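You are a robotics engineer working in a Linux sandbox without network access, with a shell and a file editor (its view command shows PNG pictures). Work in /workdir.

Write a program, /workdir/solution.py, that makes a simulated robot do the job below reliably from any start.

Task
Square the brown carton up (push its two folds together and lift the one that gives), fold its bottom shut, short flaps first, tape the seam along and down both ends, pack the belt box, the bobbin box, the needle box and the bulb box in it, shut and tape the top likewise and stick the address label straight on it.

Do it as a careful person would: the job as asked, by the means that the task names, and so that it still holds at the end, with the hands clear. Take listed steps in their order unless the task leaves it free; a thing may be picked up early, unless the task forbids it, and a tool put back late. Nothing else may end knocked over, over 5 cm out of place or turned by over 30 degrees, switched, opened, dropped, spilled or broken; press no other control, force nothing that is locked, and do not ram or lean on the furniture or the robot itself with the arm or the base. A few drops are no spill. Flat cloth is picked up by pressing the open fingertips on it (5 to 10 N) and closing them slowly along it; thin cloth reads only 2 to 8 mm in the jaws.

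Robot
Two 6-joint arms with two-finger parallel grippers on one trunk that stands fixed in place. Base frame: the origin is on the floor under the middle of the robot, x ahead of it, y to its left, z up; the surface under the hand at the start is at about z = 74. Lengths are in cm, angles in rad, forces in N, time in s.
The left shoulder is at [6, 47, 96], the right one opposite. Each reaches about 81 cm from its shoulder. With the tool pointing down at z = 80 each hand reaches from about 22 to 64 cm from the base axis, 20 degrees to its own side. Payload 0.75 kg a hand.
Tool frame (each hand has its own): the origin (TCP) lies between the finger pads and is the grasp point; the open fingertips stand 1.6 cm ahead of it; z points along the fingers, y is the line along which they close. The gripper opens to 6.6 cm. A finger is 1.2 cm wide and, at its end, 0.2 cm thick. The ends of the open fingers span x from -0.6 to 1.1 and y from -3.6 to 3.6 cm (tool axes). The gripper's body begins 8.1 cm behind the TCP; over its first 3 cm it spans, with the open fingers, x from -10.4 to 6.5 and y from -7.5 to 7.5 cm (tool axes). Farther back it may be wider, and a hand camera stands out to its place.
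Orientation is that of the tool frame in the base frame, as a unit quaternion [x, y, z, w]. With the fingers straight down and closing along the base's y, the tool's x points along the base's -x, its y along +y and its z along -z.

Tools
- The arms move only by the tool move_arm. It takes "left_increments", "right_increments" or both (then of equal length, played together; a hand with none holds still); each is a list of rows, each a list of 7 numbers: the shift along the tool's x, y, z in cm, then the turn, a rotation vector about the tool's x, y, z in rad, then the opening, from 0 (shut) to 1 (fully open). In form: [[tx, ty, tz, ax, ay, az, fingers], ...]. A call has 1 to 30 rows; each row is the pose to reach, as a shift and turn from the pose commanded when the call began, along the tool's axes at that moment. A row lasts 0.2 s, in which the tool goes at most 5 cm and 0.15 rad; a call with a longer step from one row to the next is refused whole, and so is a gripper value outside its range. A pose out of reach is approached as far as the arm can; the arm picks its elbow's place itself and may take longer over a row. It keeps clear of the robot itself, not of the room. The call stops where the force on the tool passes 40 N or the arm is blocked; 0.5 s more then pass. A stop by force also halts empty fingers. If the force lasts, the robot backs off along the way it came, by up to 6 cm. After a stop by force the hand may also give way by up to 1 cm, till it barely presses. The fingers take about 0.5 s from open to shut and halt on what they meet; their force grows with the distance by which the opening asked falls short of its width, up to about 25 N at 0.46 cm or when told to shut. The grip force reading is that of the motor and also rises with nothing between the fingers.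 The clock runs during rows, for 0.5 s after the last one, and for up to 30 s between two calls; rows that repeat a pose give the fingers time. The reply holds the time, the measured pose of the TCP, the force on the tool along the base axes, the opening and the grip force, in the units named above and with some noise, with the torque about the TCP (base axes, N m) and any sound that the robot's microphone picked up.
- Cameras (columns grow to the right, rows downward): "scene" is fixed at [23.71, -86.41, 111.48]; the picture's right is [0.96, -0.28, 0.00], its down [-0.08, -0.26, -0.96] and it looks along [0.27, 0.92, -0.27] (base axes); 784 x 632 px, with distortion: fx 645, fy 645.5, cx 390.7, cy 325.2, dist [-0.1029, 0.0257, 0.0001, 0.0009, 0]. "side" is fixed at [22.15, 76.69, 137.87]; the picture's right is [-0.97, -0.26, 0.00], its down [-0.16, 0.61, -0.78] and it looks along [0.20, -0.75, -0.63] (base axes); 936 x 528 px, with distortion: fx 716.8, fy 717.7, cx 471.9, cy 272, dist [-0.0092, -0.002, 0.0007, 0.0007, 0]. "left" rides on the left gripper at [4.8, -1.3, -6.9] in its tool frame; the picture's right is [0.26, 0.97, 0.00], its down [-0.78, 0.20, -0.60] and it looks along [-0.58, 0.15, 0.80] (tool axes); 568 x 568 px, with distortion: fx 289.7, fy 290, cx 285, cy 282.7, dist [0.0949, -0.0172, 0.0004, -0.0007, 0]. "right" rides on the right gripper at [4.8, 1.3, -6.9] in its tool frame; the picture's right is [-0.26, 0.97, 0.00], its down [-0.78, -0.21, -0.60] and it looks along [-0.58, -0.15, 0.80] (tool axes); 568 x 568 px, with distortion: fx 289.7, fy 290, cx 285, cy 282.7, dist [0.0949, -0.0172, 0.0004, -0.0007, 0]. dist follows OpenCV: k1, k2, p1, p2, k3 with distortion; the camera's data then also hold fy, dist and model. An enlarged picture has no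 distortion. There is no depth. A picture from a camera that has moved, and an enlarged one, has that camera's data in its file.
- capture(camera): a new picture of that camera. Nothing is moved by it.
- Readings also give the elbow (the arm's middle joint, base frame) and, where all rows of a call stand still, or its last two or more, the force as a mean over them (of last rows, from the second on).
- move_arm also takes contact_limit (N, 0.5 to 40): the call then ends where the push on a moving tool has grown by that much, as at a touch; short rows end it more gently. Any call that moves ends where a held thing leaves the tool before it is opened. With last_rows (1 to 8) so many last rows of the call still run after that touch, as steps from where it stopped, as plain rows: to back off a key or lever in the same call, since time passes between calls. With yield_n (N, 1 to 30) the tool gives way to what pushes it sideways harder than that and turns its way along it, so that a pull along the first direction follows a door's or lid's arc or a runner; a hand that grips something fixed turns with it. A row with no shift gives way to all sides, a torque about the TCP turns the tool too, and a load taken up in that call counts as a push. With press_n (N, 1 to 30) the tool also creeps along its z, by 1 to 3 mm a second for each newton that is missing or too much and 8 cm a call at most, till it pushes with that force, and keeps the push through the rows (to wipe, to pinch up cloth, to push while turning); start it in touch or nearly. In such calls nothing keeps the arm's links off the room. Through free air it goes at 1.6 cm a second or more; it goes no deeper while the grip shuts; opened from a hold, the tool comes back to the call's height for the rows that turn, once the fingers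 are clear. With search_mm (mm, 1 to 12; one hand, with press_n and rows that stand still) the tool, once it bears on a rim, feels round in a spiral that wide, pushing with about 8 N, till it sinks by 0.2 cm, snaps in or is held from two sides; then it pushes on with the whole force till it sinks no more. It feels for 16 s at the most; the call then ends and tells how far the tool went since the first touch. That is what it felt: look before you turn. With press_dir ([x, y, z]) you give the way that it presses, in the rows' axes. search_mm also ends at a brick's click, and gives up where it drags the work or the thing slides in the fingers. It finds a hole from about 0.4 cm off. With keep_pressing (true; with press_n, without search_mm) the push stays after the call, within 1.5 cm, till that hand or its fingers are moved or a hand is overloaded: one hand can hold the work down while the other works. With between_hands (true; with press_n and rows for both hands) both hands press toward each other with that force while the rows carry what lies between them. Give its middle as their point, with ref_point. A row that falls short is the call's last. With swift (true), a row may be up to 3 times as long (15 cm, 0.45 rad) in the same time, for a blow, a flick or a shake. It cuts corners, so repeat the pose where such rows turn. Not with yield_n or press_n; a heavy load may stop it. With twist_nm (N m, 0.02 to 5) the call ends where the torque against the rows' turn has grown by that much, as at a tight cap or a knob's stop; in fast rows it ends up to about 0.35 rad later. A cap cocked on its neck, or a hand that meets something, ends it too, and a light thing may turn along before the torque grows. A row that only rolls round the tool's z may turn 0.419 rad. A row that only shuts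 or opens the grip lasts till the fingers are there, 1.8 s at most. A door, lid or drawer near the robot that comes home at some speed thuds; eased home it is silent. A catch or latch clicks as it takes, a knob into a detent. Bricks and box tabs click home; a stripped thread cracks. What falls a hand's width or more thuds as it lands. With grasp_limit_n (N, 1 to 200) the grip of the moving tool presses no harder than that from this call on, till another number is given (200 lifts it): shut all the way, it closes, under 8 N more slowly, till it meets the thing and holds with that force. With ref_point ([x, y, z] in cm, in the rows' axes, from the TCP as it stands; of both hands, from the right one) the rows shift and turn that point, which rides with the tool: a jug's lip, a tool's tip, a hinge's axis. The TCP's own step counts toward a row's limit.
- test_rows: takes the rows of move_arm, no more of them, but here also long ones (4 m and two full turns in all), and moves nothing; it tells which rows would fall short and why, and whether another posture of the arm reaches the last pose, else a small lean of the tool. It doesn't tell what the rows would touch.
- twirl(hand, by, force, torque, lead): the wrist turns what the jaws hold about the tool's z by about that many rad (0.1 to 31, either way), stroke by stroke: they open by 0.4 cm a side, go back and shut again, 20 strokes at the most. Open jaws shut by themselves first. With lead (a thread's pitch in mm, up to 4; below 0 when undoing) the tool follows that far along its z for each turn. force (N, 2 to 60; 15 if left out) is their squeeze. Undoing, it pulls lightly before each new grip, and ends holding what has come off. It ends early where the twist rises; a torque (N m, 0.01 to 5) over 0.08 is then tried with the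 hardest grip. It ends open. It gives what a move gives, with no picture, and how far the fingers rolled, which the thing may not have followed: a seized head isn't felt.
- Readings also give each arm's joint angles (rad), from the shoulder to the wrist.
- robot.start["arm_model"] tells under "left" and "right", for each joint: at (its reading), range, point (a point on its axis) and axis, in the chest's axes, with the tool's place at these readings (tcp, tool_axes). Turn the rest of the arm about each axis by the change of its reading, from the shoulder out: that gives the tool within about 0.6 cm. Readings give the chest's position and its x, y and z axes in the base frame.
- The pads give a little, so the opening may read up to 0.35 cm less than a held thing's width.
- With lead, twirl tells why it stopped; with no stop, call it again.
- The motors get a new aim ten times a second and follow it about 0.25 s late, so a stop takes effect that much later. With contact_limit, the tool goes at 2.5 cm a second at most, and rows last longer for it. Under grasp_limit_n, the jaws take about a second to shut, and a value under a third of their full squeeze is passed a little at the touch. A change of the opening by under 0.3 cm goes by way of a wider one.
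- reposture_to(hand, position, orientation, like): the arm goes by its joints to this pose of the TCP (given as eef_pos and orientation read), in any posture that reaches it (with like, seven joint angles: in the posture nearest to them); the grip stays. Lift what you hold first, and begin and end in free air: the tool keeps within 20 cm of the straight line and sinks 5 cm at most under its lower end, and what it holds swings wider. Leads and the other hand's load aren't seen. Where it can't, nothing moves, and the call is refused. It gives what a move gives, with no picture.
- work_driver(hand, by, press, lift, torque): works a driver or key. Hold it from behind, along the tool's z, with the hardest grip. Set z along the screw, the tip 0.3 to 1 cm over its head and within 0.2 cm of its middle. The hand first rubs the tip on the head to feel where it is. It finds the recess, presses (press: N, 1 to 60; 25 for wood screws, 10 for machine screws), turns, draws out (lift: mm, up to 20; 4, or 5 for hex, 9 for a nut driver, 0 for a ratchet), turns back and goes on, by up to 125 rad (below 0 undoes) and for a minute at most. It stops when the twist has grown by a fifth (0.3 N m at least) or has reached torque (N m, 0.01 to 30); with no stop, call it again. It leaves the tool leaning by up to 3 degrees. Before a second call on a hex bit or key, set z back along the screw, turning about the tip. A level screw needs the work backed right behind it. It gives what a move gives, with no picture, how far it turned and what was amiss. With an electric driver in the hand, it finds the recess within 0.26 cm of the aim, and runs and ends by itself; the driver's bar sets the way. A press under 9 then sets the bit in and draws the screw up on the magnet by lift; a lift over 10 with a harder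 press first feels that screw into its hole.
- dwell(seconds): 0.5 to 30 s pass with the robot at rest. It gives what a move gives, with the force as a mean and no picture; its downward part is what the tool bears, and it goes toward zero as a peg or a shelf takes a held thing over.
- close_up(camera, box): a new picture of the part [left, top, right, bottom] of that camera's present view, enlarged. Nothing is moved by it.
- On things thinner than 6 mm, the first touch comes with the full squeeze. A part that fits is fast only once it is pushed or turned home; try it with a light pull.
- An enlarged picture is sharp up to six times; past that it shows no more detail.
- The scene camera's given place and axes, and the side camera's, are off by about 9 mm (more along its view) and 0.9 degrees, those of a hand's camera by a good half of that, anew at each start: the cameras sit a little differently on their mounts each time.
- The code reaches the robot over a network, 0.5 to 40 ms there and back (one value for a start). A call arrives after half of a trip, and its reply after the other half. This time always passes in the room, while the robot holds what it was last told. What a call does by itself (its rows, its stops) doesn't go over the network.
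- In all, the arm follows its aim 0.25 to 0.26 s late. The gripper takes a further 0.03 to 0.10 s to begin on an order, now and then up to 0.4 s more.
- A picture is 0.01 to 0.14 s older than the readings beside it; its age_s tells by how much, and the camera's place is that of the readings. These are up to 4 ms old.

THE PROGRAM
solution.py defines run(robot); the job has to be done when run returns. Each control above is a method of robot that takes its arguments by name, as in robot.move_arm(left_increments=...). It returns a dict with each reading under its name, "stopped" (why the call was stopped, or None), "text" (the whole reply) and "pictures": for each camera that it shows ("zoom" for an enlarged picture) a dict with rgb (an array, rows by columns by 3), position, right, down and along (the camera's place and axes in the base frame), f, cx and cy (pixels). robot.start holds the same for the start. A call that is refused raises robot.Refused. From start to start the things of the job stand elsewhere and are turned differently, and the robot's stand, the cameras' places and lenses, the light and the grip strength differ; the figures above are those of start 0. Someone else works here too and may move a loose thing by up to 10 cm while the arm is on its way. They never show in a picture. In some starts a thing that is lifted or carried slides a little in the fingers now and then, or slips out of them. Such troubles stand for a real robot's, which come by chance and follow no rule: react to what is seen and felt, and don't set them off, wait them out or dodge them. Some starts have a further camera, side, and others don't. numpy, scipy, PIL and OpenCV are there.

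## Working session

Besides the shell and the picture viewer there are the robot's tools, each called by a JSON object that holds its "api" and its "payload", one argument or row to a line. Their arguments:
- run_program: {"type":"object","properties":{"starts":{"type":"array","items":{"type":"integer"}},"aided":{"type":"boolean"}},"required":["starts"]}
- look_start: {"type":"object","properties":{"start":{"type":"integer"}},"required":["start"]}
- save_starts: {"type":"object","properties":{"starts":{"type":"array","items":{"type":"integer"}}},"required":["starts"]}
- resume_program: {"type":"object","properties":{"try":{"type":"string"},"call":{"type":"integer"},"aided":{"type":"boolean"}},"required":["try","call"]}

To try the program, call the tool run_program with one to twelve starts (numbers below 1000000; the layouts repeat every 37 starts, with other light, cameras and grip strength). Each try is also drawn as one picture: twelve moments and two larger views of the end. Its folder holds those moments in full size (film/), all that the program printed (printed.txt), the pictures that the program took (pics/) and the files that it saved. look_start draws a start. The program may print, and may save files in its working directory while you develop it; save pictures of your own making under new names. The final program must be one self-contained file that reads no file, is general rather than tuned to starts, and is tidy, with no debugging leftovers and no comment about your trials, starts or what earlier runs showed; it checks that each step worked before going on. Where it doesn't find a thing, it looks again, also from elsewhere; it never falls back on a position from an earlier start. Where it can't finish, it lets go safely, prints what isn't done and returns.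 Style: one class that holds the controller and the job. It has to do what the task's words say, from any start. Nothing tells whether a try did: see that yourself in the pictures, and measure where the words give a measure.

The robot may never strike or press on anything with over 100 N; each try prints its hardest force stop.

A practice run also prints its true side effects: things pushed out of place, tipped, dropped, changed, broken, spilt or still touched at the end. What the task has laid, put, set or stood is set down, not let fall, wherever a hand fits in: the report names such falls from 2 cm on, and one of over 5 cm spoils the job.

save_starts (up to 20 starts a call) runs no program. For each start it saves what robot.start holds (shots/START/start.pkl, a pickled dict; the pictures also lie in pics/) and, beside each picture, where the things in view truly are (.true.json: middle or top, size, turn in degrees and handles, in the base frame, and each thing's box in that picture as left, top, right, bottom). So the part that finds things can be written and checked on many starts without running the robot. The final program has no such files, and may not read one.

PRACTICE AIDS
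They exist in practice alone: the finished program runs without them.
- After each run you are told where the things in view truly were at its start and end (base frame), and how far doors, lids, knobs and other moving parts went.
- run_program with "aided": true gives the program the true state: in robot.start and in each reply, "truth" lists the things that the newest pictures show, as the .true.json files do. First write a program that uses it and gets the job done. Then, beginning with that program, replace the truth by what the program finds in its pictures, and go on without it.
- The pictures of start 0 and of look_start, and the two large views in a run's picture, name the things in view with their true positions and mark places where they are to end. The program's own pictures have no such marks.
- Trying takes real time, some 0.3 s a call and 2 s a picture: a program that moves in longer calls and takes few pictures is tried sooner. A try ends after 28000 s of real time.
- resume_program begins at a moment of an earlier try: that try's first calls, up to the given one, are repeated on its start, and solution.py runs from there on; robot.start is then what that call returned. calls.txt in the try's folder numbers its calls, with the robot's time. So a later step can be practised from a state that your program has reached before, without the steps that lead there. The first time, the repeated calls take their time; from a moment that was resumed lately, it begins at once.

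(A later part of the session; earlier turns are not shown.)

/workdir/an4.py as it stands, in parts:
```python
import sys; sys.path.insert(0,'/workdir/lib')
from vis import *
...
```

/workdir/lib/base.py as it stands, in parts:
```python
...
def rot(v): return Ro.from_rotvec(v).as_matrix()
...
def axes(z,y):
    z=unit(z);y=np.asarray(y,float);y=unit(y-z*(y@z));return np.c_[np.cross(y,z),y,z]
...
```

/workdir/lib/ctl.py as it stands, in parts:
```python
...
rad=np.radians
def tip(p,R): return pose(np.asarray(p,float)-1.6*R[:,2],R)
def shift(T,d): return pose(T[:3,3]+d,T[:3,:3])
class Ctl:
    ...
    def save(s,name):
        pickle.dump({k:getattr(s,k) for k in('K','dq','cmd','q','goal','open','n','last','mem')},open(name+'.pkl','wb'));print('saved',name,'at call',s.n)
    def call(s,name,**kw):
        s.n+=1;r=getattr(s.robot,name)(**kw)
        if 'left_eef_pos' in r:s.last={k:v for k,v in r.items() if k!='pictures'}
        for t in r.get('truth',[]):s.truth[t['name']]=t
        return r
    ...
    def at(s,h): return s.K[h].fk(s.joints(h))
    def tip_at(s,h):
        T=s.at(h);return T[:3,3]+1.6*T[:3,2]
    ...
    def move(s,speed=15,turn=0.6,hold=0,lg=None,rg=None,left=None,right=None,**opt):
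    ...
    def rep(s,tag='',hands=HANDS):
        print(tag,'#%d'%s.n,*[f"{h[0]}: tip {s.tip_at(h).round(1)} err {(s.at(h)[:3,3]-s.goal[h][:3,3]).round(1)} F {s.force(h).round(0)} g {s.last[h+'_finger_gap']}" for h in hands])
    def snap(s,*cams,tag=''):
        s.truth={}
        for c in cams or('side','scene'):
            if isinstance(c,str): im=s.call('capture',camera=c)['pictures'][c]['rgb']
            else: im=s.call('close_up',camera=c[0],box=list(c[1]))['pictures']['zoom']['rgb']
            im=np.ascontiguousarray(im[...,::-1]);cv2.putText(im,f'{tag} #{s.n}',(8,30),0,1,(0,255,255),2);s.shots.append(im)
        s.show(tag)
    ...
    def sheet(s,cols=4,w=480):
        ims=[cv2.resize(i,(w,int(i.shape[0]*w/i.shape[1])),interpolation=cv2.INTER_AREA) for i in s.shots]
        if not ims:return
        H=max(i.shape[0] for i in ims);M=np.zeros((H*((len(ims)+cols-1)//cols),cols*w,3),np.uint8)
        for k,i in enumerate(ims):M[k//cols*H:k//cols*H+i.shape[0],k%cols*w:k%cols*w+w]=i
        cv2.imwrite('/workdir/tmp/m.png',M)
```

{"api": "resume_program", "payload": {
  "try": "019_start0",
  "call": 17,
  "aided": true
}}

```text
start 0: the program ran to its end; ended at 35 s after 15 calls; force stops 0; side effects: pk carton left is still touched; pk carton right is still touched; pk carton back is still touched; picture: runs/021_start0/film.png
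truly, at the start (base frame, cm): brown carton middle [46.5, 1.4, 74.2], turned -87.0 degrees; belt box middle [52.2, 27.6, 75.9], turned -84.0 degrees; brown carton inside top [42.0, 1.1, 81.8], turned -87.0 degrees; bobbin box middle [43.8, 26.5, 75.8], turned -89.0 degrees; needle box middle [33.5, 30.6, 75.6], turned 2.0 degrees; bulb box middle [34.1, 22.1, 76.1], turned 7.0 degrees; address label middle [67.2, -27.2, 81.5], turned -101.0 degrees; brown carton back bottom flap middle [38.5, -14.1, 75.1], turned to 0.0 degrees (shut 90.0, open 0.0); brown carton right bottom flap middle [39.0, -17.6, 74.4], turned to -0.0 degrees (shut 90.0, open 0.0); brown carton back wall middle [47.3, -13.6, 75.1], turned to 178.0 degrees (shut 90.0, open 0.0); brown carton front bottom flap middle [37.6, 0.9, 74.2], turned to 0.0 degrees (shut 90.0, open 0.0); brown carton right wall middle [47.5, -17.1, 74.4], turned to 2.0 degrees (shut 90.0, open 0.0); brown carton left bottom flap middle [37.8, 4.4, 74.8], turned to 0.0 degrees (shut 90.0, open 0.0); order tray middle [42.3, 26.9, 74.6], turned -86.0 degrees; brown carton left wall middle [46.3, 4.9, 74.8], turned to 2.0 degrees (shut 90.0, open 0.0); brown carton back top flap middle [56.2, -13.1, 75.1], turned to 0.0 degrees (shut 90.0, open 0.0)
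truly, at the end (base frame, cm): brown carton middle [47.1, 2.8, 79.4], turned -85.0 degrees; belt box middle [52.2, 27.6, 75.9], turned -84.0 degrees; brown carton inside top [42.4, 6.1, 86.2], turned -85.0 degrees; bobbin box middle [43.8, 26.5, 75.8], turned -89.0 degrees; needle box middle [33.5, 30.6, 75.6], turned 2.0 degrees; bulb box middle [34.1, 22.1, 76.1], turned 7.0 degrees; address label middle [67.2, -27.2, 81.5], turned -101.0 degrees; brown carton right wall middle [48.3, -12.9, 89.1], turned to 9.2 degrees (shut 90.0, open 0.0); brown carton back wall middle [48.0, -8.9, 88.8], turned to 170.8 degrees (shut 90.0, open 0.0); brown carton left wall middle [46.7, 6.7, 79.1], turned to 9.2 degrees (shut 90.0, open 0.0); brown carton right bottom flap middle [39.9, -13.5, 89.2], turned to -0.0 degrees (shut 90.0, open 0.0); brown carton right top flap middle [56.8, -12.2, 89.1], turned to -0.0 degrees (shut 90.0, open 0.0); brown carton back bottom flap middle [39.2, -9.6, 88.9], turned to 0.0 degrees (shut 90.0, open 0.0); brown carton back top flap middle [56.9, -8.2, 88.8], turned to 0.0 degrees (shut 90.0, open 0.0); brown carton left top flap middle [55.2, 7.4, 79.0], turned to 0.0 degrees (shut 90.0, open 0.0); brown carton left bottom flap middle [38.3, 6.1, 79.1], turned to -0.1 degrees (shut 90.0, open 0.0)
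truly, parts that move: brown carton back bottom flap turns from 90 (shut) to 0 (open) degrees: 0 at the start, 0 to 0 on the way, 0 at the end; brown carton right bottom flap turns from 90 (shut) to 0 (open) degrees: -0 at the start, -0 to -0 on the way, -0 at the end; brown carton back wall turns from 90 (shut) to 0 (open) degrees: 178 at the start, 169.9 to 178 on the way, 170.8 at the end; brown carton front bottom flap turns from 90 (shut) to 0 (open) degrees: 0 at the start, 0 to 0.3 on the way, 0.3 at the end; brown carton right wall turns from 90 (shut) to 0 (open) degrees: 2 at the start, 2 to 10.1 on the way, 9.2 at the end; brown carton left bottom flap turns from 90 (shut) to 0 (open) degrees: 0 at the start, -0.1 to 0 on the way, -0.1 at the end; brown carton left wall turns from 90 (shut) to 0 (open) degrees: 2 at the start, 2 to 10.1 on the way, 9.2 at the end; brown carton back top flap turns from 90 (shut) to 0 (open) degrees: 0 at the start, 0 to 0 on the way, 0 at the end
stop #19 l: tip [46.4 13.  74.7] err [0.7 0.9 0.2] F [-10.  12.   6.] g 4.6 r: tip [ 47.9 -20.8  81.5] err [-0.  -0.  -0.6] F [ 6.  1. -6.] g 6.61
   T  carton[46.9, 1.6, 75.1]y-86.0t5 bbf:0 btf:0 bw:170.7 lbf:-0.1 ltf:0 lw:9.3 rbf:-0 rtf:-0 rw:9.3
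17 #21 l: tip [46.3 12.8 74.6] err [0.6 0.8 0.1] F [-8.  9.  4.] g 4.6 r: tip [ 47.7 -19.1  79.6] err [ 0.  -0.9 -0.8] F [-2. -4. -3.] g 6.61
   T  carton[46.9, 1.6, 75.5]y-86.0t7 bbf:0 btf:0 bw:170 lbf:-0.1 ltf:0 lw:10 rbf:-0 rtf:-0 rw:10
18 #23 l: tip [46.3 12.9 74.6] err [0.6 0.8 0.1] F [-7.  9.  4.] g 4.6 r: tip [ 47.8 -19.1  79.6] err [ 0.5 -1.9 -1. ] F [ 0. -7. -3.] g 6.61
   T  carton[46.9, 1.6, 75.6]y-86.0t7 bbf:0 btf:0 bw:170.7 lbf:-0.1 ltf:0 lw:9.4 rbf:-0 rtf:-0 rw:9.4
19 #25 l: tip [46.4 12.9 74.7] err [0.7 0.8 0.2] F [-7. 10.  5.] g 4.6 r: tip [ 47.9 -19.   79.6] err [ 0.9 -2.8 -1.3] F [  0. -11.  -3.] g 6.61
   T  carton[46.9, 1.7, 75.6]y-86.0t8 bbf:0 btf:0 bw:171.6 lbf:-0.1 ltf:0 lw:8.4 rbf:-0 rtf:-0 rw:8.4
30 #27 l: tip [46.5 13.  74.7] err [0.7 0.9 0.2] F [-6.  9.  6.] g 4.6 r: tip [ 48.  -17.6  82.6] err [ 1.1 -2.6 -0.9] F [  0. -10.  -3.] g 6.61
   T  carton[47.0, 1.9, 76.6]y-86.0t13 bbf:0 btf:0 bw:169.9 lbf:-0.1 ltf:0 lw:10.1 rbf:-0 rtf:-0 rw:10.1
45 #29 l: tip [46.4 13.  74.6] err [0.7 0.9 0.1] F [-4.  8.  5.] g 4.6 r: tip [ 47.1 -13.9  85.5] err [ 0.2 -0.8 -1.1] F [ 2. -3. -5.] g 6.61
   T  carton[46.9, 2.5, 78.7]y-86.0t24 bbf:0 btf:0 bw:174.8 lbf:-0.1 ltf:0 lw:5.2 rbf:-0 rtf:-0 rw:5.2
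60 #31 l: tip [46.4 13.  74.6] err [0.7 0.9 0.1] F [-5.  7.  5.] g 4.6 r: tip [ 47.8 -12.   88.3] err [ 0.9 -1.5 -0.7] F [-2. -7. -1.] g 6.61
   T  carton[47.1, 2.8, 79.4]y-85.0t28 bbf:0 btf:0 bw:170.8 lbf:-0.1 ltf:0 lw:9.2 rbf:-0 rtf:-0 rw:9.2
saved up at call 32
```

View /workdir/tmp/m.png

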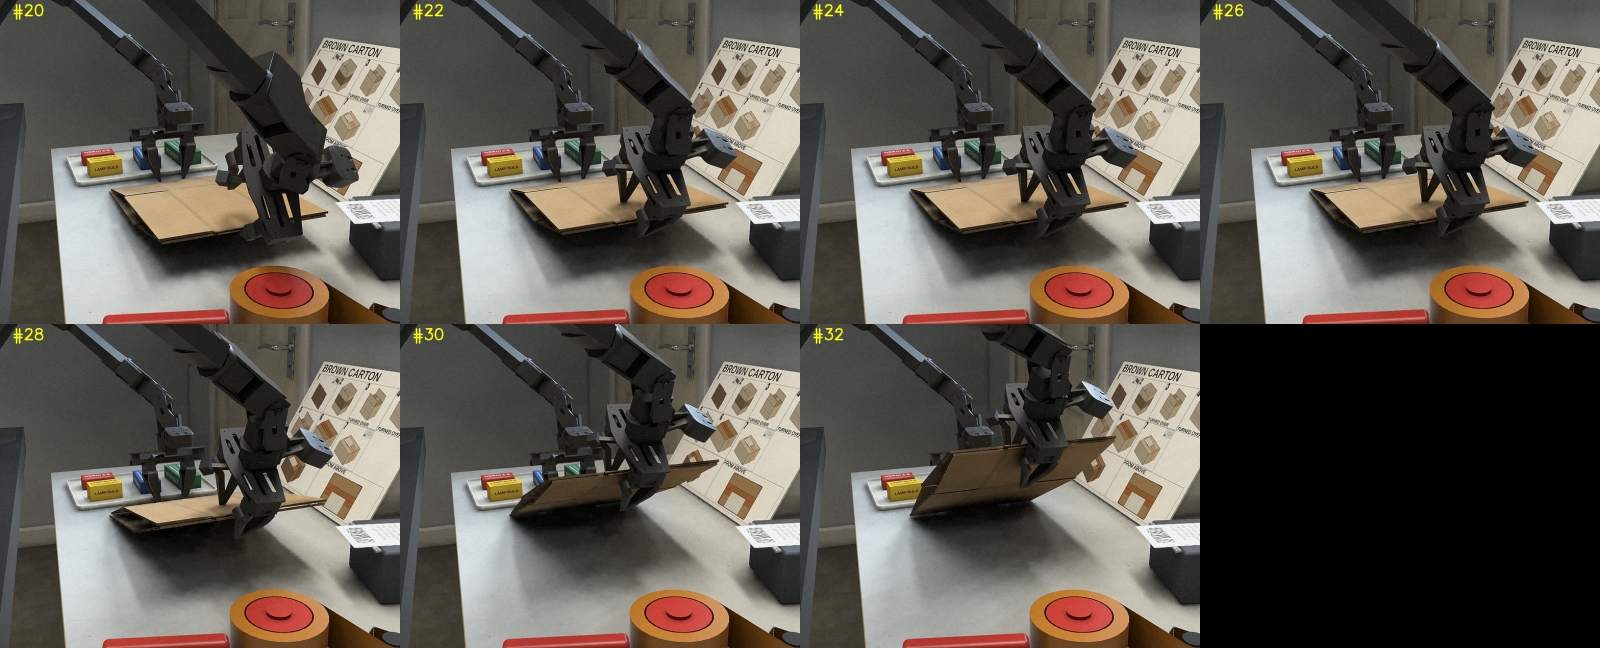

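```bash
cd /workdir
cat > solution.py <<'EOF'
import sys; sys.path.insert(0,'/workdir/lib')
from ctl import *
SC=('scene',(160,160,620,540));SD=('side',(440,200,620,380))
def run(robot):
    c=Ctl(robot,'/workdir/runs/019_start0/free.pkl')
    try: job(c)
    finally: c.sheet(4,400)
def job(c):
    yaw=rad(4);u=rot([0,0,yaw])@Y;v=rot([0,0,yaw])@X
    A=np.array([46.9,2.1,74.2])+11*u;B=A-22*u
    RRf=lambda a:axes(-Z*np.cos(a)+u*np.sin(a),u)
    rt=lambda p,a:tip(p+RRf(a)[:,1]*3.4,RRf(a))
    a=rad(52);z=v*np.sin(a)-Z*np.cos(a);RL=axes(z,u)
    print(RL)
    E=A-u*16-v*12.65;E[2]=74
    c.move(left=[shift(c.goal['left'],Z*3-v*2),tip(E-v*3+Z*5,RL)],lg=0);print(c.q['left'])
    c.move(left=[tip(E-v*1+Z*2.6,RL),tip(E+v*.6+Z*2.2,RL)],speed=4,hold=1);c.rep();c.snap(SC)
    c.move(left=[tip(E+v*1.2+Z*.8,RL),tip(E+v*1.2-Z*.2,RL)],speed=4,hold=1);c.rep('pin2');c.snap(SC);c.save('pin2')
    arc=lambda th,d=.8,h=.2:rt(B-u*15*np.cos(rad(th))+Z*(15*np.sin(rad(th))+h)+u*d,.85)
    for th in (30,45,60):
        c.move(right=arc(th),speed=4,hold=1);c.rep(th);c.snap(SC)
    for th in (75,90):
        c.move(right=arc(th,.3,-.8),speed=4,hold=1);c.rep(th);c.snap(SC)
    c.save('up')
    for th in (75,60,45):
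        c.move(right=arc(th,.3,-1.5),speed=4,hold=1);c.rep(th);c.snap(SC)
EOF
```

```text
(no output)
```

{"api": "resume_program", "payload": {
  "try": "019_start0",
  "call": 17,
  "aided": true
}}

```text
start 0: the program ran to its end; ended at 42 s after 21 calls; force stops 0; side effects: pk carton right is still touched; picture: runs/022_start0/film.png
truly, at the start (base frame, cm): brown carton middle [46.5, 1.4, 74.2], turned -87.0 degrees; belt box middle [52.2, 27.6, 75.9], turned -84.0 degrees; brown carton inside top [42.0, 1.1, 81.8], turned -87.0 degrees; bobbin box middle [43.8, 26.5, 75.8], turned -89.0 degrees; needle box middle [33.5, 30.6, 75.6], turned 2.0 degrees; bulb box middle [34.1, 22.1, 76.1], turned 7.0 degrees; address label middle [67.2, -27.2, 81.5], turned -101.0 degrees; brown carton back bottom flap middle [38.5, -14.1, 75.1], turned to 0.0 degrees (shut 90.0, open 0.0); brown carton right bottom flap middle [39.0, -17.6, 74.4], turned to -0.0 degrees (shut 90.0, open 0.0); brown carton back wall middle [47.3, -13.6, 75.1], turned to 178.0 degrees (shut 90.0, open 0.0); brown carton front bottom flap middle [37.6, 0.9, 74.2], turned to 0.0 degrees (shut 90.0, open 0.0); brown carton right wall middle [47.5, -17.1, 74.4], turned to 2.0 degrees (shut 90.0, open 0.0); brown carton left bottom flap middle [37.8, 4.4, 74.8], turned to 0.0 degrees (shut 90.0, open 0.0); order tray middle [42.3, 26.9, 74.6], turned -86.0 degrees; brown carton left wall middle [46.3, 4.9, 74.8], turned to 2.0 degrees (shut 90.0, open 0.0); brown carton back top flap middle [56.2, -13.1, 75.1], turned to 0.0 degrees (shut 90.0, open 0.0)
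truly, at the end (base frame, cm): brown carton middle [47.8, 5.9, 76.5], turned -85.0 degrees; belt box middle [52.2, 27.9, 75.9], turned -84.0 degrees; brown carton inside top [43.2, 7.1, 84.0], turned -85.0 degrees; bobbin box middle [43.8, 26.8, 75.8], turned -89.0 degrees; needle box middle [33.5, 30.8, 75.6], turned 2.0 degrees; bulb box middle [34.1, 22.3, 76.1], turned 7.0 degrees; address label middle [67.2, -27.2, 81.5], turned -101.0 degrees; brown carton right wall middle [49.2, -11.9, 81.4], turned to 8.6 degrees (shut 90.0, open 0.0); brown carton back bottom flap middle [40.0, -8.7, 82.1], turned to 0.0 degrees (shut 90.0, open 0.0); brown carton back wall middle [48.9, -8.0, 82.1], turned to 171.4 degrees (shut 90.0, open 0.0); brown carton front bottom flap middle [38.9, 5.2, 76.5], turned to 0.1 degrees (shut 90.0, open 0.0); brown carton right bottom flap middle [40.7, -12.5, 81.4], turned to -0.0 degrees (shut 90.0, open 0.0); brown carton right top flap middle [57.7, -11.2, 81.4], turned to -0.0 degrees (shut 90.0, open 0.0); brown carton left bottom flap middle [39.0, 9.0, 77.2], turned to 0.0 degrees (shut 90.0, open 0.0); brown carton back top flap middle [57.7, -7.3, 82.1], turned to 0.1 degrees (shut 90.0, open 0.0); brown carton left wall middle [47.5, 9.7, 77.2], turned to 8.6 degrees (shut 90.0, open 0.0)
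truly, parts that move: brown carton back bottom flap turns from 90 (shut) to 0 (open) degrees: 0 at the start, 0 to 0 on the way, 0 at the end; brown carton right bottom flap turns from 90 (shut) to 0 (open) degrees: -0 at the start, -0 to -0 on the way, -0 at the end; brown carton back wall turns from 90 (shut) to 0 (open) degrees: 178 at the start, 167.6 to 178 on the way, 171.4 at the end; brown carton front bottom flap turns from 90 (shut) to 0 (open) degrees: 0 at the start, 0 to 0.3 on the way, 0.1 at the end; brown carton right wall turns from 90 (shut) to 0 (open) degrees: 2 at the start, 2 to 12.4 on the way, 8.6 at the end; brown carton left bottom flap turns from 90 (shut) to 0 (open) degrees: 0 at the start, -0.1 to 0 on the way, 0 at the end; brown carton left wall turns from 90 (shut) to 0 (open) degrees: 2 at the start, 2 to 12.4 on the way, 8.6 at the end; brown carton back top flap turns from 90 (shut) to 0 (open) degrees: 0 at the start, 0 to 0.1 on the way, 0.1 at the end
 [ 0.   0.1 -0. ] F [-5. 14.  5.] g 0.0 r: tip [ 47.9 -20.8  81.5] err [-0.  -0.  -0.6] F [ 6.  2. -6.] g 6.61
   T  carton[47.3, 2.2, 75.0]y-87.0t4 bbf:0 btf:0 bw:170.2 fbf:0.1 lbf:-0.1 lw:9.8 rbf:-0 rtf:-0 rw:9.8
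pin2 #21 l: tip [35.9 -4.1 75. ] err [ 0.  -0.4  1.2] F [-7. 15. 15.] g 0.0 r: tip [ 47.9 -20.8  81.5] err [-0.1 -0.  -0.6] F [ 6.  1. -5.] g 6.61
   T  carton[47.5, 2.4, 76.5]y-85.0t10 bbf:0 btf:0 bw:167.6 fbf:0.1 lbf:-0.1 lw:12.4 rbf:-0 rtf:-0 rw:12.4
saved pin2 at call 22
30 #23 l: tip [35.9 -4.1 75.1] err [ 0.  -0.4  1.2] F [-5. 12. 13.] g 0.0 r: tip [ 48.  -18.9  83.3] err [-0.4 -0.1 -1.1] F [-0. -0. -7.] g 6.61
   T  carton[47.6, 3.9, 75.6]y-86.0t7 bbf:0 btf:0.1 bw:170.6 fbf:0.1 lbf:-0 lw:9.4 rbf:-0 rtf:-0 rw:9.4
45 #25 l: tip [35.9 -4.1 75. ] err [ 0.  -0.4  1.2] F [-7. 11. 13.] g 0.0 r: tip [ 47.9 -16.6  86.3] err [-0.3 -0.2 -1.2] F [ 2. -0. -7.] g 6.61
   T  carton[47.7, 5.7, 76.5]y-86.0t12 bbf:0 btf:0.1 bw:170.6 fbf:0.1 lbf:0 lw:9.4 rbf:-0 rtf:-0 rw:9.4
60 #27 l: tip [35.9 -4.1 75. ] err [ 0.  -0.4  1.2] F [-5. 11. 14.] g 0.0 r: tip [ 47.8 -13.7  88.8] err [-0.1 -0.4 -1.1] F [ 1. -1. -6.] g 6.61
   T  carton[47.7, 6.7, 77.5]y-86.0t18 bbf:0 btf:0.1 bw:170.6 fbf:0.1 lbf:0 lw:9.4 rbf:-0 rtf:-0 rw:9.4
75 #29 l: tip [35.9 -4.1 75. ] err [ 0.  -0.4  1.2] F [-6. 11. 12.] g 0.0 r: tip [ 47.7 -10.5  90.6] err [-0.  -0.3  0.1] F [-10.  -5.   2.] g 6.61
   T  carton[47.7, 7.1, 78.4]y-86.0t23 bbf:0 btf:0.1 bw:170.7 fbf:0.1 lbf:0 lw:9.3 rbf:-0 rtf:-0 rw:9.3
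90 #31 l: tip [35.9 -4.1 75. ] err [ 0.  -0.4  1.2] F [-6. 10. 13.] g 0.0 r: tip [47.6 -6.8 91. ] err [ 0.1 -0.4  0. ] F [-9. -7.  0.] g 6.61
   T  carton[47.7, 7.4, 79.1]y-86.0t27 bbf:0 btf:0.1 bw:171.4 fbf:0.1 lbf:0 lw:8.6 rbf:-0 rtf:-0 rw:8.6
saved up at call 32
75 #33 l: tip [35.9 -4.2 75.1] err [ 0.  -0.5  1.2] F [-6. 10. 12.] g 0.0 r: tip [ 47.5 -10.   88.8] err [-0.2  0.2 -0.9] F [10.  7. -4.] g 6.61
   T  carton[47.7, 7.1, 78.1]y-86.0t21 bbf:0 btf:0.1 bw:171.4 fbf:0.1 lbf:0 lw:8.6 rbf:-0 rtf:-0 rw:8.6
60 #35 l: tip [35.9 -4.2 75.1] err [ 0.  -0.5  1.2] F [-6.  9. 12.] g 0.0 r: tip [ 47.7 -13.5  87.3] err [-0.3  0.3 -0.9] F [11.  6. -5.] g 6.61
   T  carton[47.7, 6.4, 77.3]y-86.0t16 bbf:0 btf:0.1 bw:171.4 fbf:0.1 lbf:0 lw:8.6 rbf:-0 rtf:-0 rw:8.6
45 #37 l: tip [35.9 -4.2 75.1] err [ 0.  -0.5  1.2] F [-6.  9. 13.] g 0.0 r: tip [ 48.2 -16.6  86.1] err [-0.   0.3  0.3] F [4. 2. 1.] g 6.61
   T  carton[47.8, 5.9, 76.5]y-85.0t12 bbf:0 btf:0.1 bw:171.4 fbf:0.1 lbf:0 lw:8.6 rbf:-0 rtf:-0 rw:8.6
```

View /workdir/tmp/m.png

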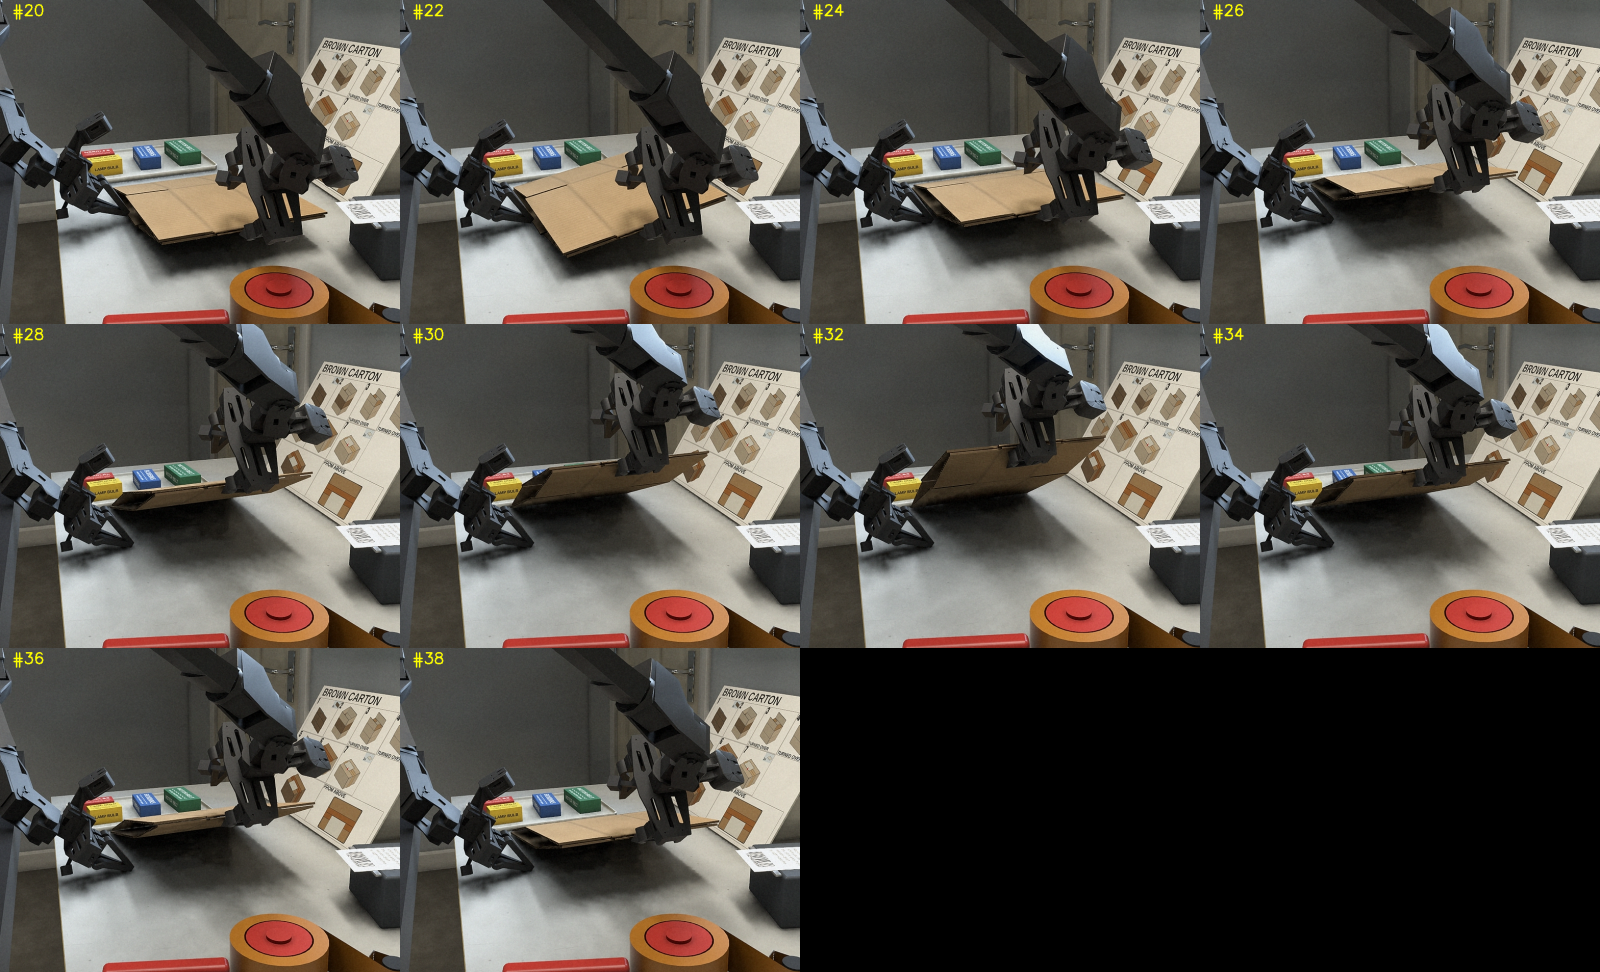

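```bash
cd /workdir; cat > solution.py <<'EOF'
import sys; sys.path.insert(0,'/workdir/lib')
from ctl import *
SC=('scene',(160,160,620,540));SD=('side',(440,200,620,380))
def run(robot):
    c=Ctl(robot)
    try: job(c)
    finally: c.sheet(4,400)
def frame(c):
    t=c.truth['brown carton'];yaw=rad(t['yaw']+90);u=rot([0,0,yaw])@Y;v=rot([0,0,yaw])@X
    M=np.array(t['centre']);M[2]=74.2
    return u,v,M+11*u,M-11*u,M-26*u
def job(c):
    yaw=rad(3.3);u=rot([0,0,yaw])@Y;v=rot([0,0,yaw])@X
    B=np.array([47.1,-9.6,74.2]);A=B+22*u;C=B-15*u
    RRf=lambda a:axes(-Z*np.cos(a)+u*np.sin(a),-v);RLf=lambda a:axes(-Z*np.cos(a)-u*np.sin(a),v)
    a=rad(52);RL=axes(v*np.sin(a)-Z*np.cos(a),v)
    low=lambda p:tip(p+RL[:,1]*3.4,RL)
    E=A-u*12.5-v*12.65;E[2]=74
    RR=RRf(.45)
    c.move(left=low(E-v*1.5+Z*5),right=tip(C-u*2+Z*6,RRf(.3)),lg=1,rg=.7)
    c.move(left=low(E-v*1.5+Z*1.2),right=tip(C-u*2-Z*.1,RR),speed=6,hold=1);c.rep('down')
    lt=lambda:(c.tip_at('left')-c.at('left')[:3,1]*3.4).round(2)
    c.move(left=low(E+v*1.0+Z*1.0),speed=3,hold=1);print(lt())
    c.move(left=low(E+v*1.0-Z*.6),speed=3,hold=1);print(lt())
    pr=C+u*1.2+Z*.2+v*.1
    c.move(right=tip(pr,RR),speed=3,hold=1);c.rep('push')
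    c.move(right=[tip(pr+Z*3+u*.2,RR),tip(pr+Z*6.5+u*.9,RR)],speed=3,hold=1);c.rep('lift');c.snap(SC)
    c.move(right=[tip(pr+Z*3+u*.2,RR),tip(pr,RR),tip(pr-u*2.5-Z*.2,RR)],speed=4,hold=1);c.rep('lower');c.snap(SC)
    c.move(left=[shift(c.goal['left'],Z*2.2),shift(c.goal['left'],Z*3-v*3)],speed=3);c.snap(SC,tag='unpin')
    u,v,A,B,C=frame(c);RL=RLf(.3)
    c.move(left=[shift(c.goal['left'],Z*8),tip(A+u*2+Z*10,RL),tip(A+u*2+Z*4,RL)],lg=.7)
    c.move(left=tip(A+u*2+Z*.1,RL),right=tip(C-u*1.5-Z*.1,RR),speed=5,hold=1);c.save('loose')
    c.move(left=tip(A-u*1.0+Z*.3-v*.5,RL),right=tip(C+u*1.8+Z*.2-v*.5,RR),speed=3,hold=1);c.rep('squeeze');c.snap(SC)
    for th,d in ((12,2),(20,2.5),(30,2.5),(45,2.5),(60,2)):
        t=rad(th);p=B-u*15*np.cos(t)+Z*(15*np.sin(t)+.2)+u*d-v*d*.3
        c.move(right=tip(p,RR),speed=4,hold=1);c.rep(th);c.snap(SC)
    c.save('up')
EOF
```

```text
(no output)
```

{"api": "run_program", "payload": {
  "starts": [0],
  "aided": true
}}

```text
start 0: the program ran to its end; ended at 34 s after 25 calls; force stops 0; side effects: pk carton right is still touched; pk carton left is still touched; picture: runs/023_start0/film.png
truly, at the start (base frame, cm): brown carton middle [46.5, 1.4, 74.2], turned -87.0 degrees; belt box middle [52.2, 27.6, 75.9], turned -84.0 degrees; brown carton inside top [42.0, 1.1, 81.8], turned -87.0 degrees; bobbin box middle [43.8, 26.5, 75.8], turned -89.0 degrees; needle box middle [33.5, 30.6, 75.6], turned 2.0 degrees; bulb box middle [34.1, 22.1, 76.1], turned 7.0 degrees; address label middle [67.2, -27.2, 81.5], turned -101.0 degrees; brown carton back bottom flap middle [38.5, -14.1, 75.1], turned to 0.0 degrees (shut 90.0, open 0.0); brown carton right bottom flap middle [39.0, -17.6, 74.4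], turned to -0.0 degrees (shut 90.0, open 0.0); brown carton back wall middle [47.3, -13.6, 75.1], turned to 178.0 degrees (shut 90.0, open 0.0); brown carton front bottom flap middle [37.6, 0.9, 74.2], turned to 0.0 degrees (shut 90.0, open 0.0); brown carton right wall middle [47.5, -17.1, 74.4], turned to 2.0 degrees (shut 90.0, open 0.0); brown carton left bottom flap middle [37.8, 4.4, 74.8], turned to 0.0 degrees (shut 90.0, open 0.0); order tray middle [42.3, 26.9, 74.6], turned -86.0 degrees; brown carton left wall middle [46.3, 4.9, 74.8], turned to 2.0 degrees (shut 90.0, open 0.0); brown carton back top flap middle [56.2, -13.1, 75.1], turned to 0.0 degrees (shut 90.0, open 0.0)
truly, at the end (base frame, cm): brown carton middle [47.5, 2.5, 74.3], turned -84.0 degrees; belt box middle [52.2, 27.6, 75.9], turned -84.0 degrees; brown carton inside top [43.1, 2.1, 82.0], turned -84.0 degrees; bobbin box middle [43.8, 26.5, 75.8], turned -89.0 degrees; needle box middle [33.5, 30.6, 75.6], turned 2.0 degrees; bulb box middle [34.1, 22.1, 76.1], turned 7.0 degrees; address label middle [67.2, -27.2, 81.5], turned -101.0 degrees; brown carton left wall middle [46.7, 10.3, 81.2], turned to 63.2 degrees (shut 90.0, open 0.0); brown carton right wall middle [49.1, -11.9, 81.2], turned to 63.2 degrees (shut 90.0, open 0.0); brown carton left top flap middle [55.2, 11.2, 81.2], turned to 0.0 degrees (shut 90.0, open 0.0); brown carton left bottom flap middle [38.3, 9.4, 81.3], turned to 0.1 degrees (shut 90.0, open 0.0); brown carton right top flap middle [57.6, -11.0, 81.1], turned to -0.0 degrees (shut 90.0, open 0.0); brown carton back wall middle [48.3, -4.1, 88.1], turned to 116.8 degrees (shut 90.0, open 0.0); brown carton right bottom flap middle [40.7, -12.8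, 81.3], turned to -0.0 degrees (shut 90.0, open 0.0); order tray middle [42.3, 26.9, 74.6], turned -86.0 degrees; brown carton back top flap middle [57.2, -3.1, 88.0], turned to 0.0 degrees (shut 90.0, open 0.0)
truly, parts that move: brown carton back bottom flap turns from 90 (shut) to 0 (open) degrees: 0 at the start, 0 to 0 on the way, 0 at the end; brown carton right bottom flap turns from 90 (shut) to 0 (open) degrees: -0 at the start, -0 to -0 on the way, -0 at the end; brown carton back wall turns from 90 (shut) to 0 (open) degrees: 178 at the start, 116.8 to 178 on the way, 116.8 at the end; brown carton front bottom flap turns from 90 (shut) to 0 (open) degrees: 0 at the start, -0.1 to 0 on the way, -0 at the end; brown carton right wall turns from 90 (shut) to 0 (open) degrees: 2 at the start, 2 to 63.2 on the way, 63.2 at the end; brown carton left bottom flap turns from 90 (shut) to 0 (open) degrees: 0 at the start, 0 to 0.4 on the way, 0.1 at the end; brown carton left wall turns from 90 (shut) to 0 (open) degrees: 2 at the start, 2 to 63.2 on the way, 63.2 at the end; brown carton back top flap turns from 90 (shut) to 0 (open) degrees: 0 at the start, 0 to 0 on the way, 0 at the end
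wn #2 l: tip [34.8 -0.5 78. ] err [0.3 0.3 0.1] F [-3. 11.  5.] g 6.61 r: tip [ 48.  -25.9  74.7] err [-0.   0.6  0.6] F [1. 1. 5.] g 4.6
[34.84 -0.72 75.1 ]
[35.2  -1.18 74.69]
push #5 l: tip [37.4 -1.  77.4] err [ 0.3 -0.3  1.3] F [-4. 12. 13.] g 6.46 r: tip [ 48.8 -25.2  74.8] err [ 0.7 -1.8  0.4] F [ -8. -11.   7.] g 4.6
lift #6 l: tip [37.7 -0.8 77.4] err [ 0.7 -0.1  1.2] F [-4. 10. 13.] g 6.46 r: tip [ 47.9 -23.8  79.7] err [ 0.  -1.3 -1.2] F [ 4. -4. -7.] g 4.6
   T  carton[47.4, 2.2, 74.2]y-84.0t0 bbf:0 bw:160 fbf:-0.1 lbf:0.2 lw:20 rbf:-0 rtf:-0 rw:20 pe gun[42.5, -38.8, 76.9]y-12.0t0
lower #8 l: tip [37.8 -0.8 77.4] err [ 0.7 -0.1  1.3] F [-4. 10. 12.] g 6.46 r: tip [ 48.2 -24.5  74.7] err [0.  1.3 0.5] F [4. 3. 2.] g 4.64
   T  carton[47.4, 2.5, 74.2]y-83.0t0 bbf:0 bw:178 fbf:-0.1 lbf:0.1 lw:2 rbf:-0 rtf:-0 rw:2 pe gun[42.5, -38.8, 76.9]y-12.0t0
   T unpin carton[47.3, 2.6, 74.2]y-83.0t0 bbf:0 bw:177.7 fbf:-0 lbf:0.1 lw:2.3 rbf:-0 rtf:-0 rw:2.3 pe gun[42.5, -38.8, 76.9]y-12.0t0
saved loose at call 13
squeeze #14 l: tip [46.3 14.1 74.7] err [0.8 1.6 0.2] F [-14.  16.   8.] g 4.56 r: tip [ 50.7 -23.7  74.7] err [ 0.9 -2.2  0.3] F [-11. -15.  11.] g 4.48
   T  carton[47.4, 2.9, 74.2]y-83.0t0 btf:0 bw:177.1 lbf:0.1 ltf:0 lw:2.9 rbf:-0 rtf:-0 rw:2.9
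12 #16 l: tip [46.4 14.1 74.6] err [0.8 1.6 0.1] F [-10.  14.   7.] g 4.6 r: tip [ 50.6 -23.7  76.4] err [ 1.  -2.7 -1.1] F [11. -6. -6.] g 4.6
   T  carton[47.4, 2.8, 74.2]y-84.0t0 btf:0 bw:171 lbf:0.1 ltf:0 lw:9 rbf:-0 rtf:-0 rw:9
20 #18 l: tip [46.4 14.1 74.6] err [0.8 1.6 0.1] F [-9. 14.  7.] g 4.56 r: tip [ 50.6 -23.3  78.3] err [ 1.2 -3.4 -1.2] F [  6. -10.  -4.] g 4.6
   T  carton[47.4, 2.8, 74.2]y-84.0t0 btf:0 bw:163.6 lbf:0.1 ltf:0 lw:16.4 rbf:-0 rtf:-0 rw:16.4
30 #20 l: tip [46.4 14.1 74.6] err [0.8 1.6 0.1] F [-9. 15.  8.] g 4.56 r: tip [ 50.6 -22.5  80.7] err [ 1.4 -3.6 -1.2] F [  2. -11.  -3.] g 4.6
   T  carton[47.5, 2.8, 74.2]y-83.0t0 btf:0 bw:153.8 lbf:0.1 ltf:0 lw:26.2 rbf:-0 rtf:-0 rw:26.2
45 #22 l: tip [46.4 14.1 74.6] err [0.8 1.6 0.1] F [-8. 14.  7.] g 4.56 r: tip [ 50.6 -19.8  84.7] err [ 1.7 -3.3 -0.3] F [ -0. -12.   3.] g 4.64
   T  carton[47.6, 2.7, 74.2]y-83.0t0 bw:134.6 ftf:0.1 lbf:0.1 ltf:0 lw:45.4 rbf:-0 rtf:-0 rw:45.4
60 #24 l: tip [46.4 14.  74.6] err [0.8 1.6 0.1] F [-8. 13.  7.] g 4.56 r: tip [ 49.8 -16.1  87.2] err [ 1.1 -2.3 -0.2] F [-10. -14.   0.] g 4.6
   T  carton[47.5, 2.5, 74.3]y-84.0t1 btf:0 bw:116.8 lbf:0.1 ltf:0 lw:63.2 rbf:-0 rtf:-0 rw:63.2
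saved up at call 25
```

```bash
cd /workdir
cat > solution.py <<'EOF'
import sys; sys.path.insert(0,'/workdir/lib')
from ctl import *
SC=('scene',(160,160,620,540));SD=('side',(440,200,620,380))
def run(robot):
    c=Ctl(robot,'/workdir/runs/023_start0/up.pkl')
    try: job(c)
    finally: c.sheet(4,400)
def job(c):
    yaw=rad(6);u=rot([0,0,yaw])@Y;v=rot([0,0,yaw])@X
    M=np.array([47.5,2.5,74.2]);A=M+11*u;B=M-11*u
    RRf=lambda a:axes(-Z*np.cos(a)+u*np.sin(a),-v);RLf=lambda a:axes(-Z*np.cos(a)-u*np.sin(a),v)
    RR=RRf(.45)
    arc=lambda th,d,h=.2:tip(B-u*15*np.cos(rad(th))+Z*(15*np.sin(rad(th))+h)+u*d,RR)
    c.move(left=tip(A-u*.3+Z*.4-v*.5,RLf(.7)),right=arc(62,.5,-1),speed=4,hold=1);c.rep();c.snap(SC)
    c.move(right=arc(80,.5,-1.3),speed=4,hold=1);c.rep();c.snap(SC);c.save('u80')
    c.move(right=[arc(60,0,-1.5),arc(45,-1,-2)],speed=4,hold=1);c.rep();c.snap(SC)
EOF
```

```text
(no output)
```

{"api": "resume_program", "payload": {
  "try": "023_start0",
  "call": 25,
  "aided": true
}}

```text
start 0: the program ran to its end; ended at 41 s after 6 calls; force stops 0; side effects: pk carton left is still touched; pk carton right is still touched; picture: runs/024_start0/film.png
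truly, at the start (base frame, cm): brown carton middle [46.5, 1.4, 74.2], turned -87.0 degrees; belt box middle [52.2, 27.6, 75.9], turned -84.0 degrees; brown carton inside top [42.0, 1.1, 81.8], turned -87.0 degrees; bobbin box middle [43.8, 26.5, 75.8], turned -89.0 degrees; needle box middle [33.5, 30.6, 75.6], turned 2.0 degrees; bulb box middle [34.1, 22.1, 76.1], turned 7.0 degrees; address label middle [67.2, -27.2, 81.5], turned -101.0 degrees; brown carton back bottom flap middle [38.5, -14.1, 75.1], turned to 0.0 degrees (shut 90.0, open 0.0); brown carton right bottom flap middle [39.0, -17.6, 74.4], turned to -0.0 degrees (shut 90.0, open 0.0); brown carton back wall middle [47.3, -13.6, 75.1], turned to 178.0 degrees (shut 90.0, open 0.0); brown carton front bottom flap middle [37.6, 0.9, 74.2], turned to 0.0 degrees (shut 90.0, open 0.0); brown carton right wall middle [47.5, -17.1, 74.4], turned to 2.0 degrees (shut 90.0, open 0.0); brown carton left bottom flap middle [37.8, 4.4, 74.8], turned to 0.0 degrees (shut 90.0, open 0.0); order tray middle [42.3, 26.9, 74.6], turned -86.0 degrees; brown carton left wall middle [46.3, 4.9, 74.8], turned to 2.0 degrees (shut 90.0, open 0.0); brown carton back top flap middle [56.2, -13.1, 75.1], turned to 0.0 degrees (shut 90.0, open 0.0)
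truly, at the end (base frame, cm): brown carton middle [47.5, 2.0, 74.2], turned -83.0 degrees; belt box middle [52.2, 27.6, 75.9], turned -84.0 degrees; brown carton inside top [43.1, 1.4, 81.9], turned -83.0 degrees; bobbin box middle [43.8, 26.5, 75.8], turned -89.0 degrees; needle box middle [33.5, 30.6, 75.6], turned 2.0 degrees; bulb box middle [34.1, 22.1, 76.1], turned 7.0 degrees; address label middle [67.2, -27.2, 81.5], turned -101.0 degrees; brown carton right wall middle [49.5, -14.1, 79.8], turned to 47.9 degrees (shut 90.0, open 0.0); brown carton left wall middle [46.8, 8.0, 80.1], turned to 47.9 degrees (shut 90.0, open 0.0); brown carton right bottom flap middle [41.1, -15.1, 79.8], turned to -0.0 degrees (shut 90.0, open 0.0); brown carton right top flap middle [57.9, -13.1, 79.8], turned to -0.0 degrees (shut 90.0, open 0.0); brown carton left top flap middle [55.2, 9.1, 80.1], turned to 0.0 degrees (shut 90.0, open 0.0); brown carton left bottom flap middle [38.4, 7.0, 80.1], turned to 0.1 degrees (shut 90.0, open 0.0); brown carton back wall middle [48.7, -8.0, 85.7], turned to 132.1 degrees (shut 90.0, open 0.0); order tray middle [42.3, 26.9, 74.6], turned -86.0 degrees; brown carton back bottom flap middle [39.9, -9.1, 85.7], turned to 0.0 degrees (shut 90.0, open 0.0)
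truly, parts that move: brown carton back bottom flap turns from 90 (shut) to 0 (open) degrees: 0 at the start, 0 to 0 on the way, 0 at the end; brown carton right bottom flap turns from 90 (shut) to 0 (open) degrees: -0 at the start, -0 to -0 on the way, -0 at the end; brown carton back wall turns from 90 (shut) to 0 (open) degrees: 178 at the start, 95 to 178 on the way, 132.1 at the end; brown carton front bottom flap turns from 90 (shut) to 0 (open) degrees: 0 at the start, -0.1 to 0 on the way, -0 at the end; brown carton right wall turns from 90 (shut) to 0 (open) degrees: 2 at the start, 2 to 85 on the way, 47.9 at the end; brown carton left bottom flap turns from 90 (shut) to 0 (open) degrees: 0 at the start, 0 to 0.4 on the way, 0.1 at the end; brown carton left wall turns from 90 (shut) to 0 (open) degrees: 2 at the start, 2 to 85 on the way, 47.9 at the end; brown carton back top flap turns from 90 (shut) to 0 (open) degrees: 0 at the start, 0 to 0 on the way, 0 at the end
 #26 l: tip [46.8 13.7 75. ] err [0.9 0.6 0.4] F [-1.  3.  4.] g 4.6 r: tip [ 49.8 -15.6  87.3] err [ 0.4 -0.7  0.8] F [-10.  -8.   6.] g 4.6
   T  carton[47.7, 2.3, 74.4]y-84.0t1 btf:0 bw:112.6 lbf:0.1 ltf:0 lw:67.4 rbf:-0 rtf:-0 rw:67.4
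 #28 l: tip [46.8 13.6 75. ] err [0.8 0.5 0.4] F [-2.  4.  5.] g 4.6 r: tip [ 49.3 -11.3  88. ] err [ 0.5 -0.8  0.3] F [-1. -3.  2.] g 4.6
   T  carton[47.7, 2.2, 74.5]y-84.0t1 btf:0 bw:95 lbf:0.1 ltf:0 lw:85 rbf:-0 rtf:-0 rw:85
saved u80 at call 29
 #30 l: tip [46.6 13.3 75. ] err [0.7 0.3 0.4] F [-1.  2.  3.] g 4.6 r: tip [ 49.6 -19.8  82.3] err [-0.3  0.2 -0.5] F [ 8.  4. -2.] g 4.6
   T  carton[47.5, 2.0, 74.2]y-83.0t0 bbf:0 bw:132.1 lbf:0.1 ltf:0 lw:47.9 rbf:-0 rtf:-0 rw:47.9
```

View /workdir/tmp/m.png

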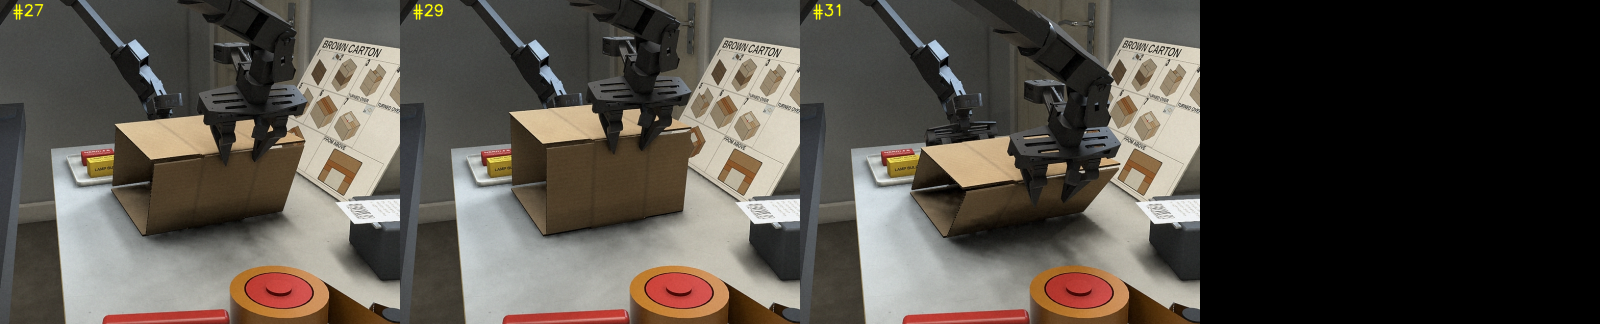

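```bash
cd /workdir; cat > solution.py <<'EOF'
import sys; sys.path.insert(0,'/workdir/lib')
from ctl import *
SC=('scene',(160,160,620,540));SD=('side',(440,200,620,380))
def run(robot):
    c=Ctl(robot,'/workdir/runs/024_start0/u80.pkl')
    try: job(c)
    finally: c.sheet(4,400)
def job(c):
    yaw=rad(6);u=rot([0,0,yaw])@Y;v=rot([0,0,yaw])@X
    M=np.array([47.7,2.2,74.2]);A=M+11*u;B=M-11*u
    RRf=lambda a:axes(-Z*np.cos(a)+u*np.sin(a),-v);RLf=lambda a:axes(-Z*np.cos(a)-u*np.sin(a),v)
    def arc(th,d=-.5,r=13.5):
        return tip(B+r*(-u*np.cos(rad(th))+Z*np.sin(rad(th)))+(u*np.sin(rad(th))+Z*np.cos(rad(th)))*d,RRf(.45+max(0,80-th)/120))
    sweep=lambda a,b:[arc(t) for t in np.linspace(a,b,int(abs(a-b)/8)+2)[1:]]
    a=rad(52);RL=axes(v*np.sin(a)-Z*np.cos(a),u);E=A-u*7-v*12.65;E[2]=74
    c.move(left=[shift(c.goal['left'],Z*6+u*2),shift(c.goal['left'],Z*10+u*2-v*16),tip(E-v*4+Z*7,RL),tip(E+v*1.8+Z*3,RL)],lg=0)
    c.move(left=tip(E+v*1.8-Z*.2,RL),speed=4,hold=1);c.rep('pin');c.snap(SC);c.save('pin')
    c.move(right=sweep(80,25),speed=6,hold=2);c.snap(SC,tag='back25')
    c.move(right=sweep(25,110),speed=8,hold=2);c.snap(SC,tag='110')
    c.move(right=sweep(110,45),speed=6,hold=2);c.snap(SC,tag='back45')
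    c.move(right=sweep(45,128),speed=8,hold=2);c.snap(SC,tag='128')
    c.move(right=sweep(128,60),speed=6,hold=2);c.snap(SC,tag='back60');c.save('bent')
    c.call('dwell',seconds=5);c.snap(SC,tag='wait')
EOF
```

```text
(no output)
```

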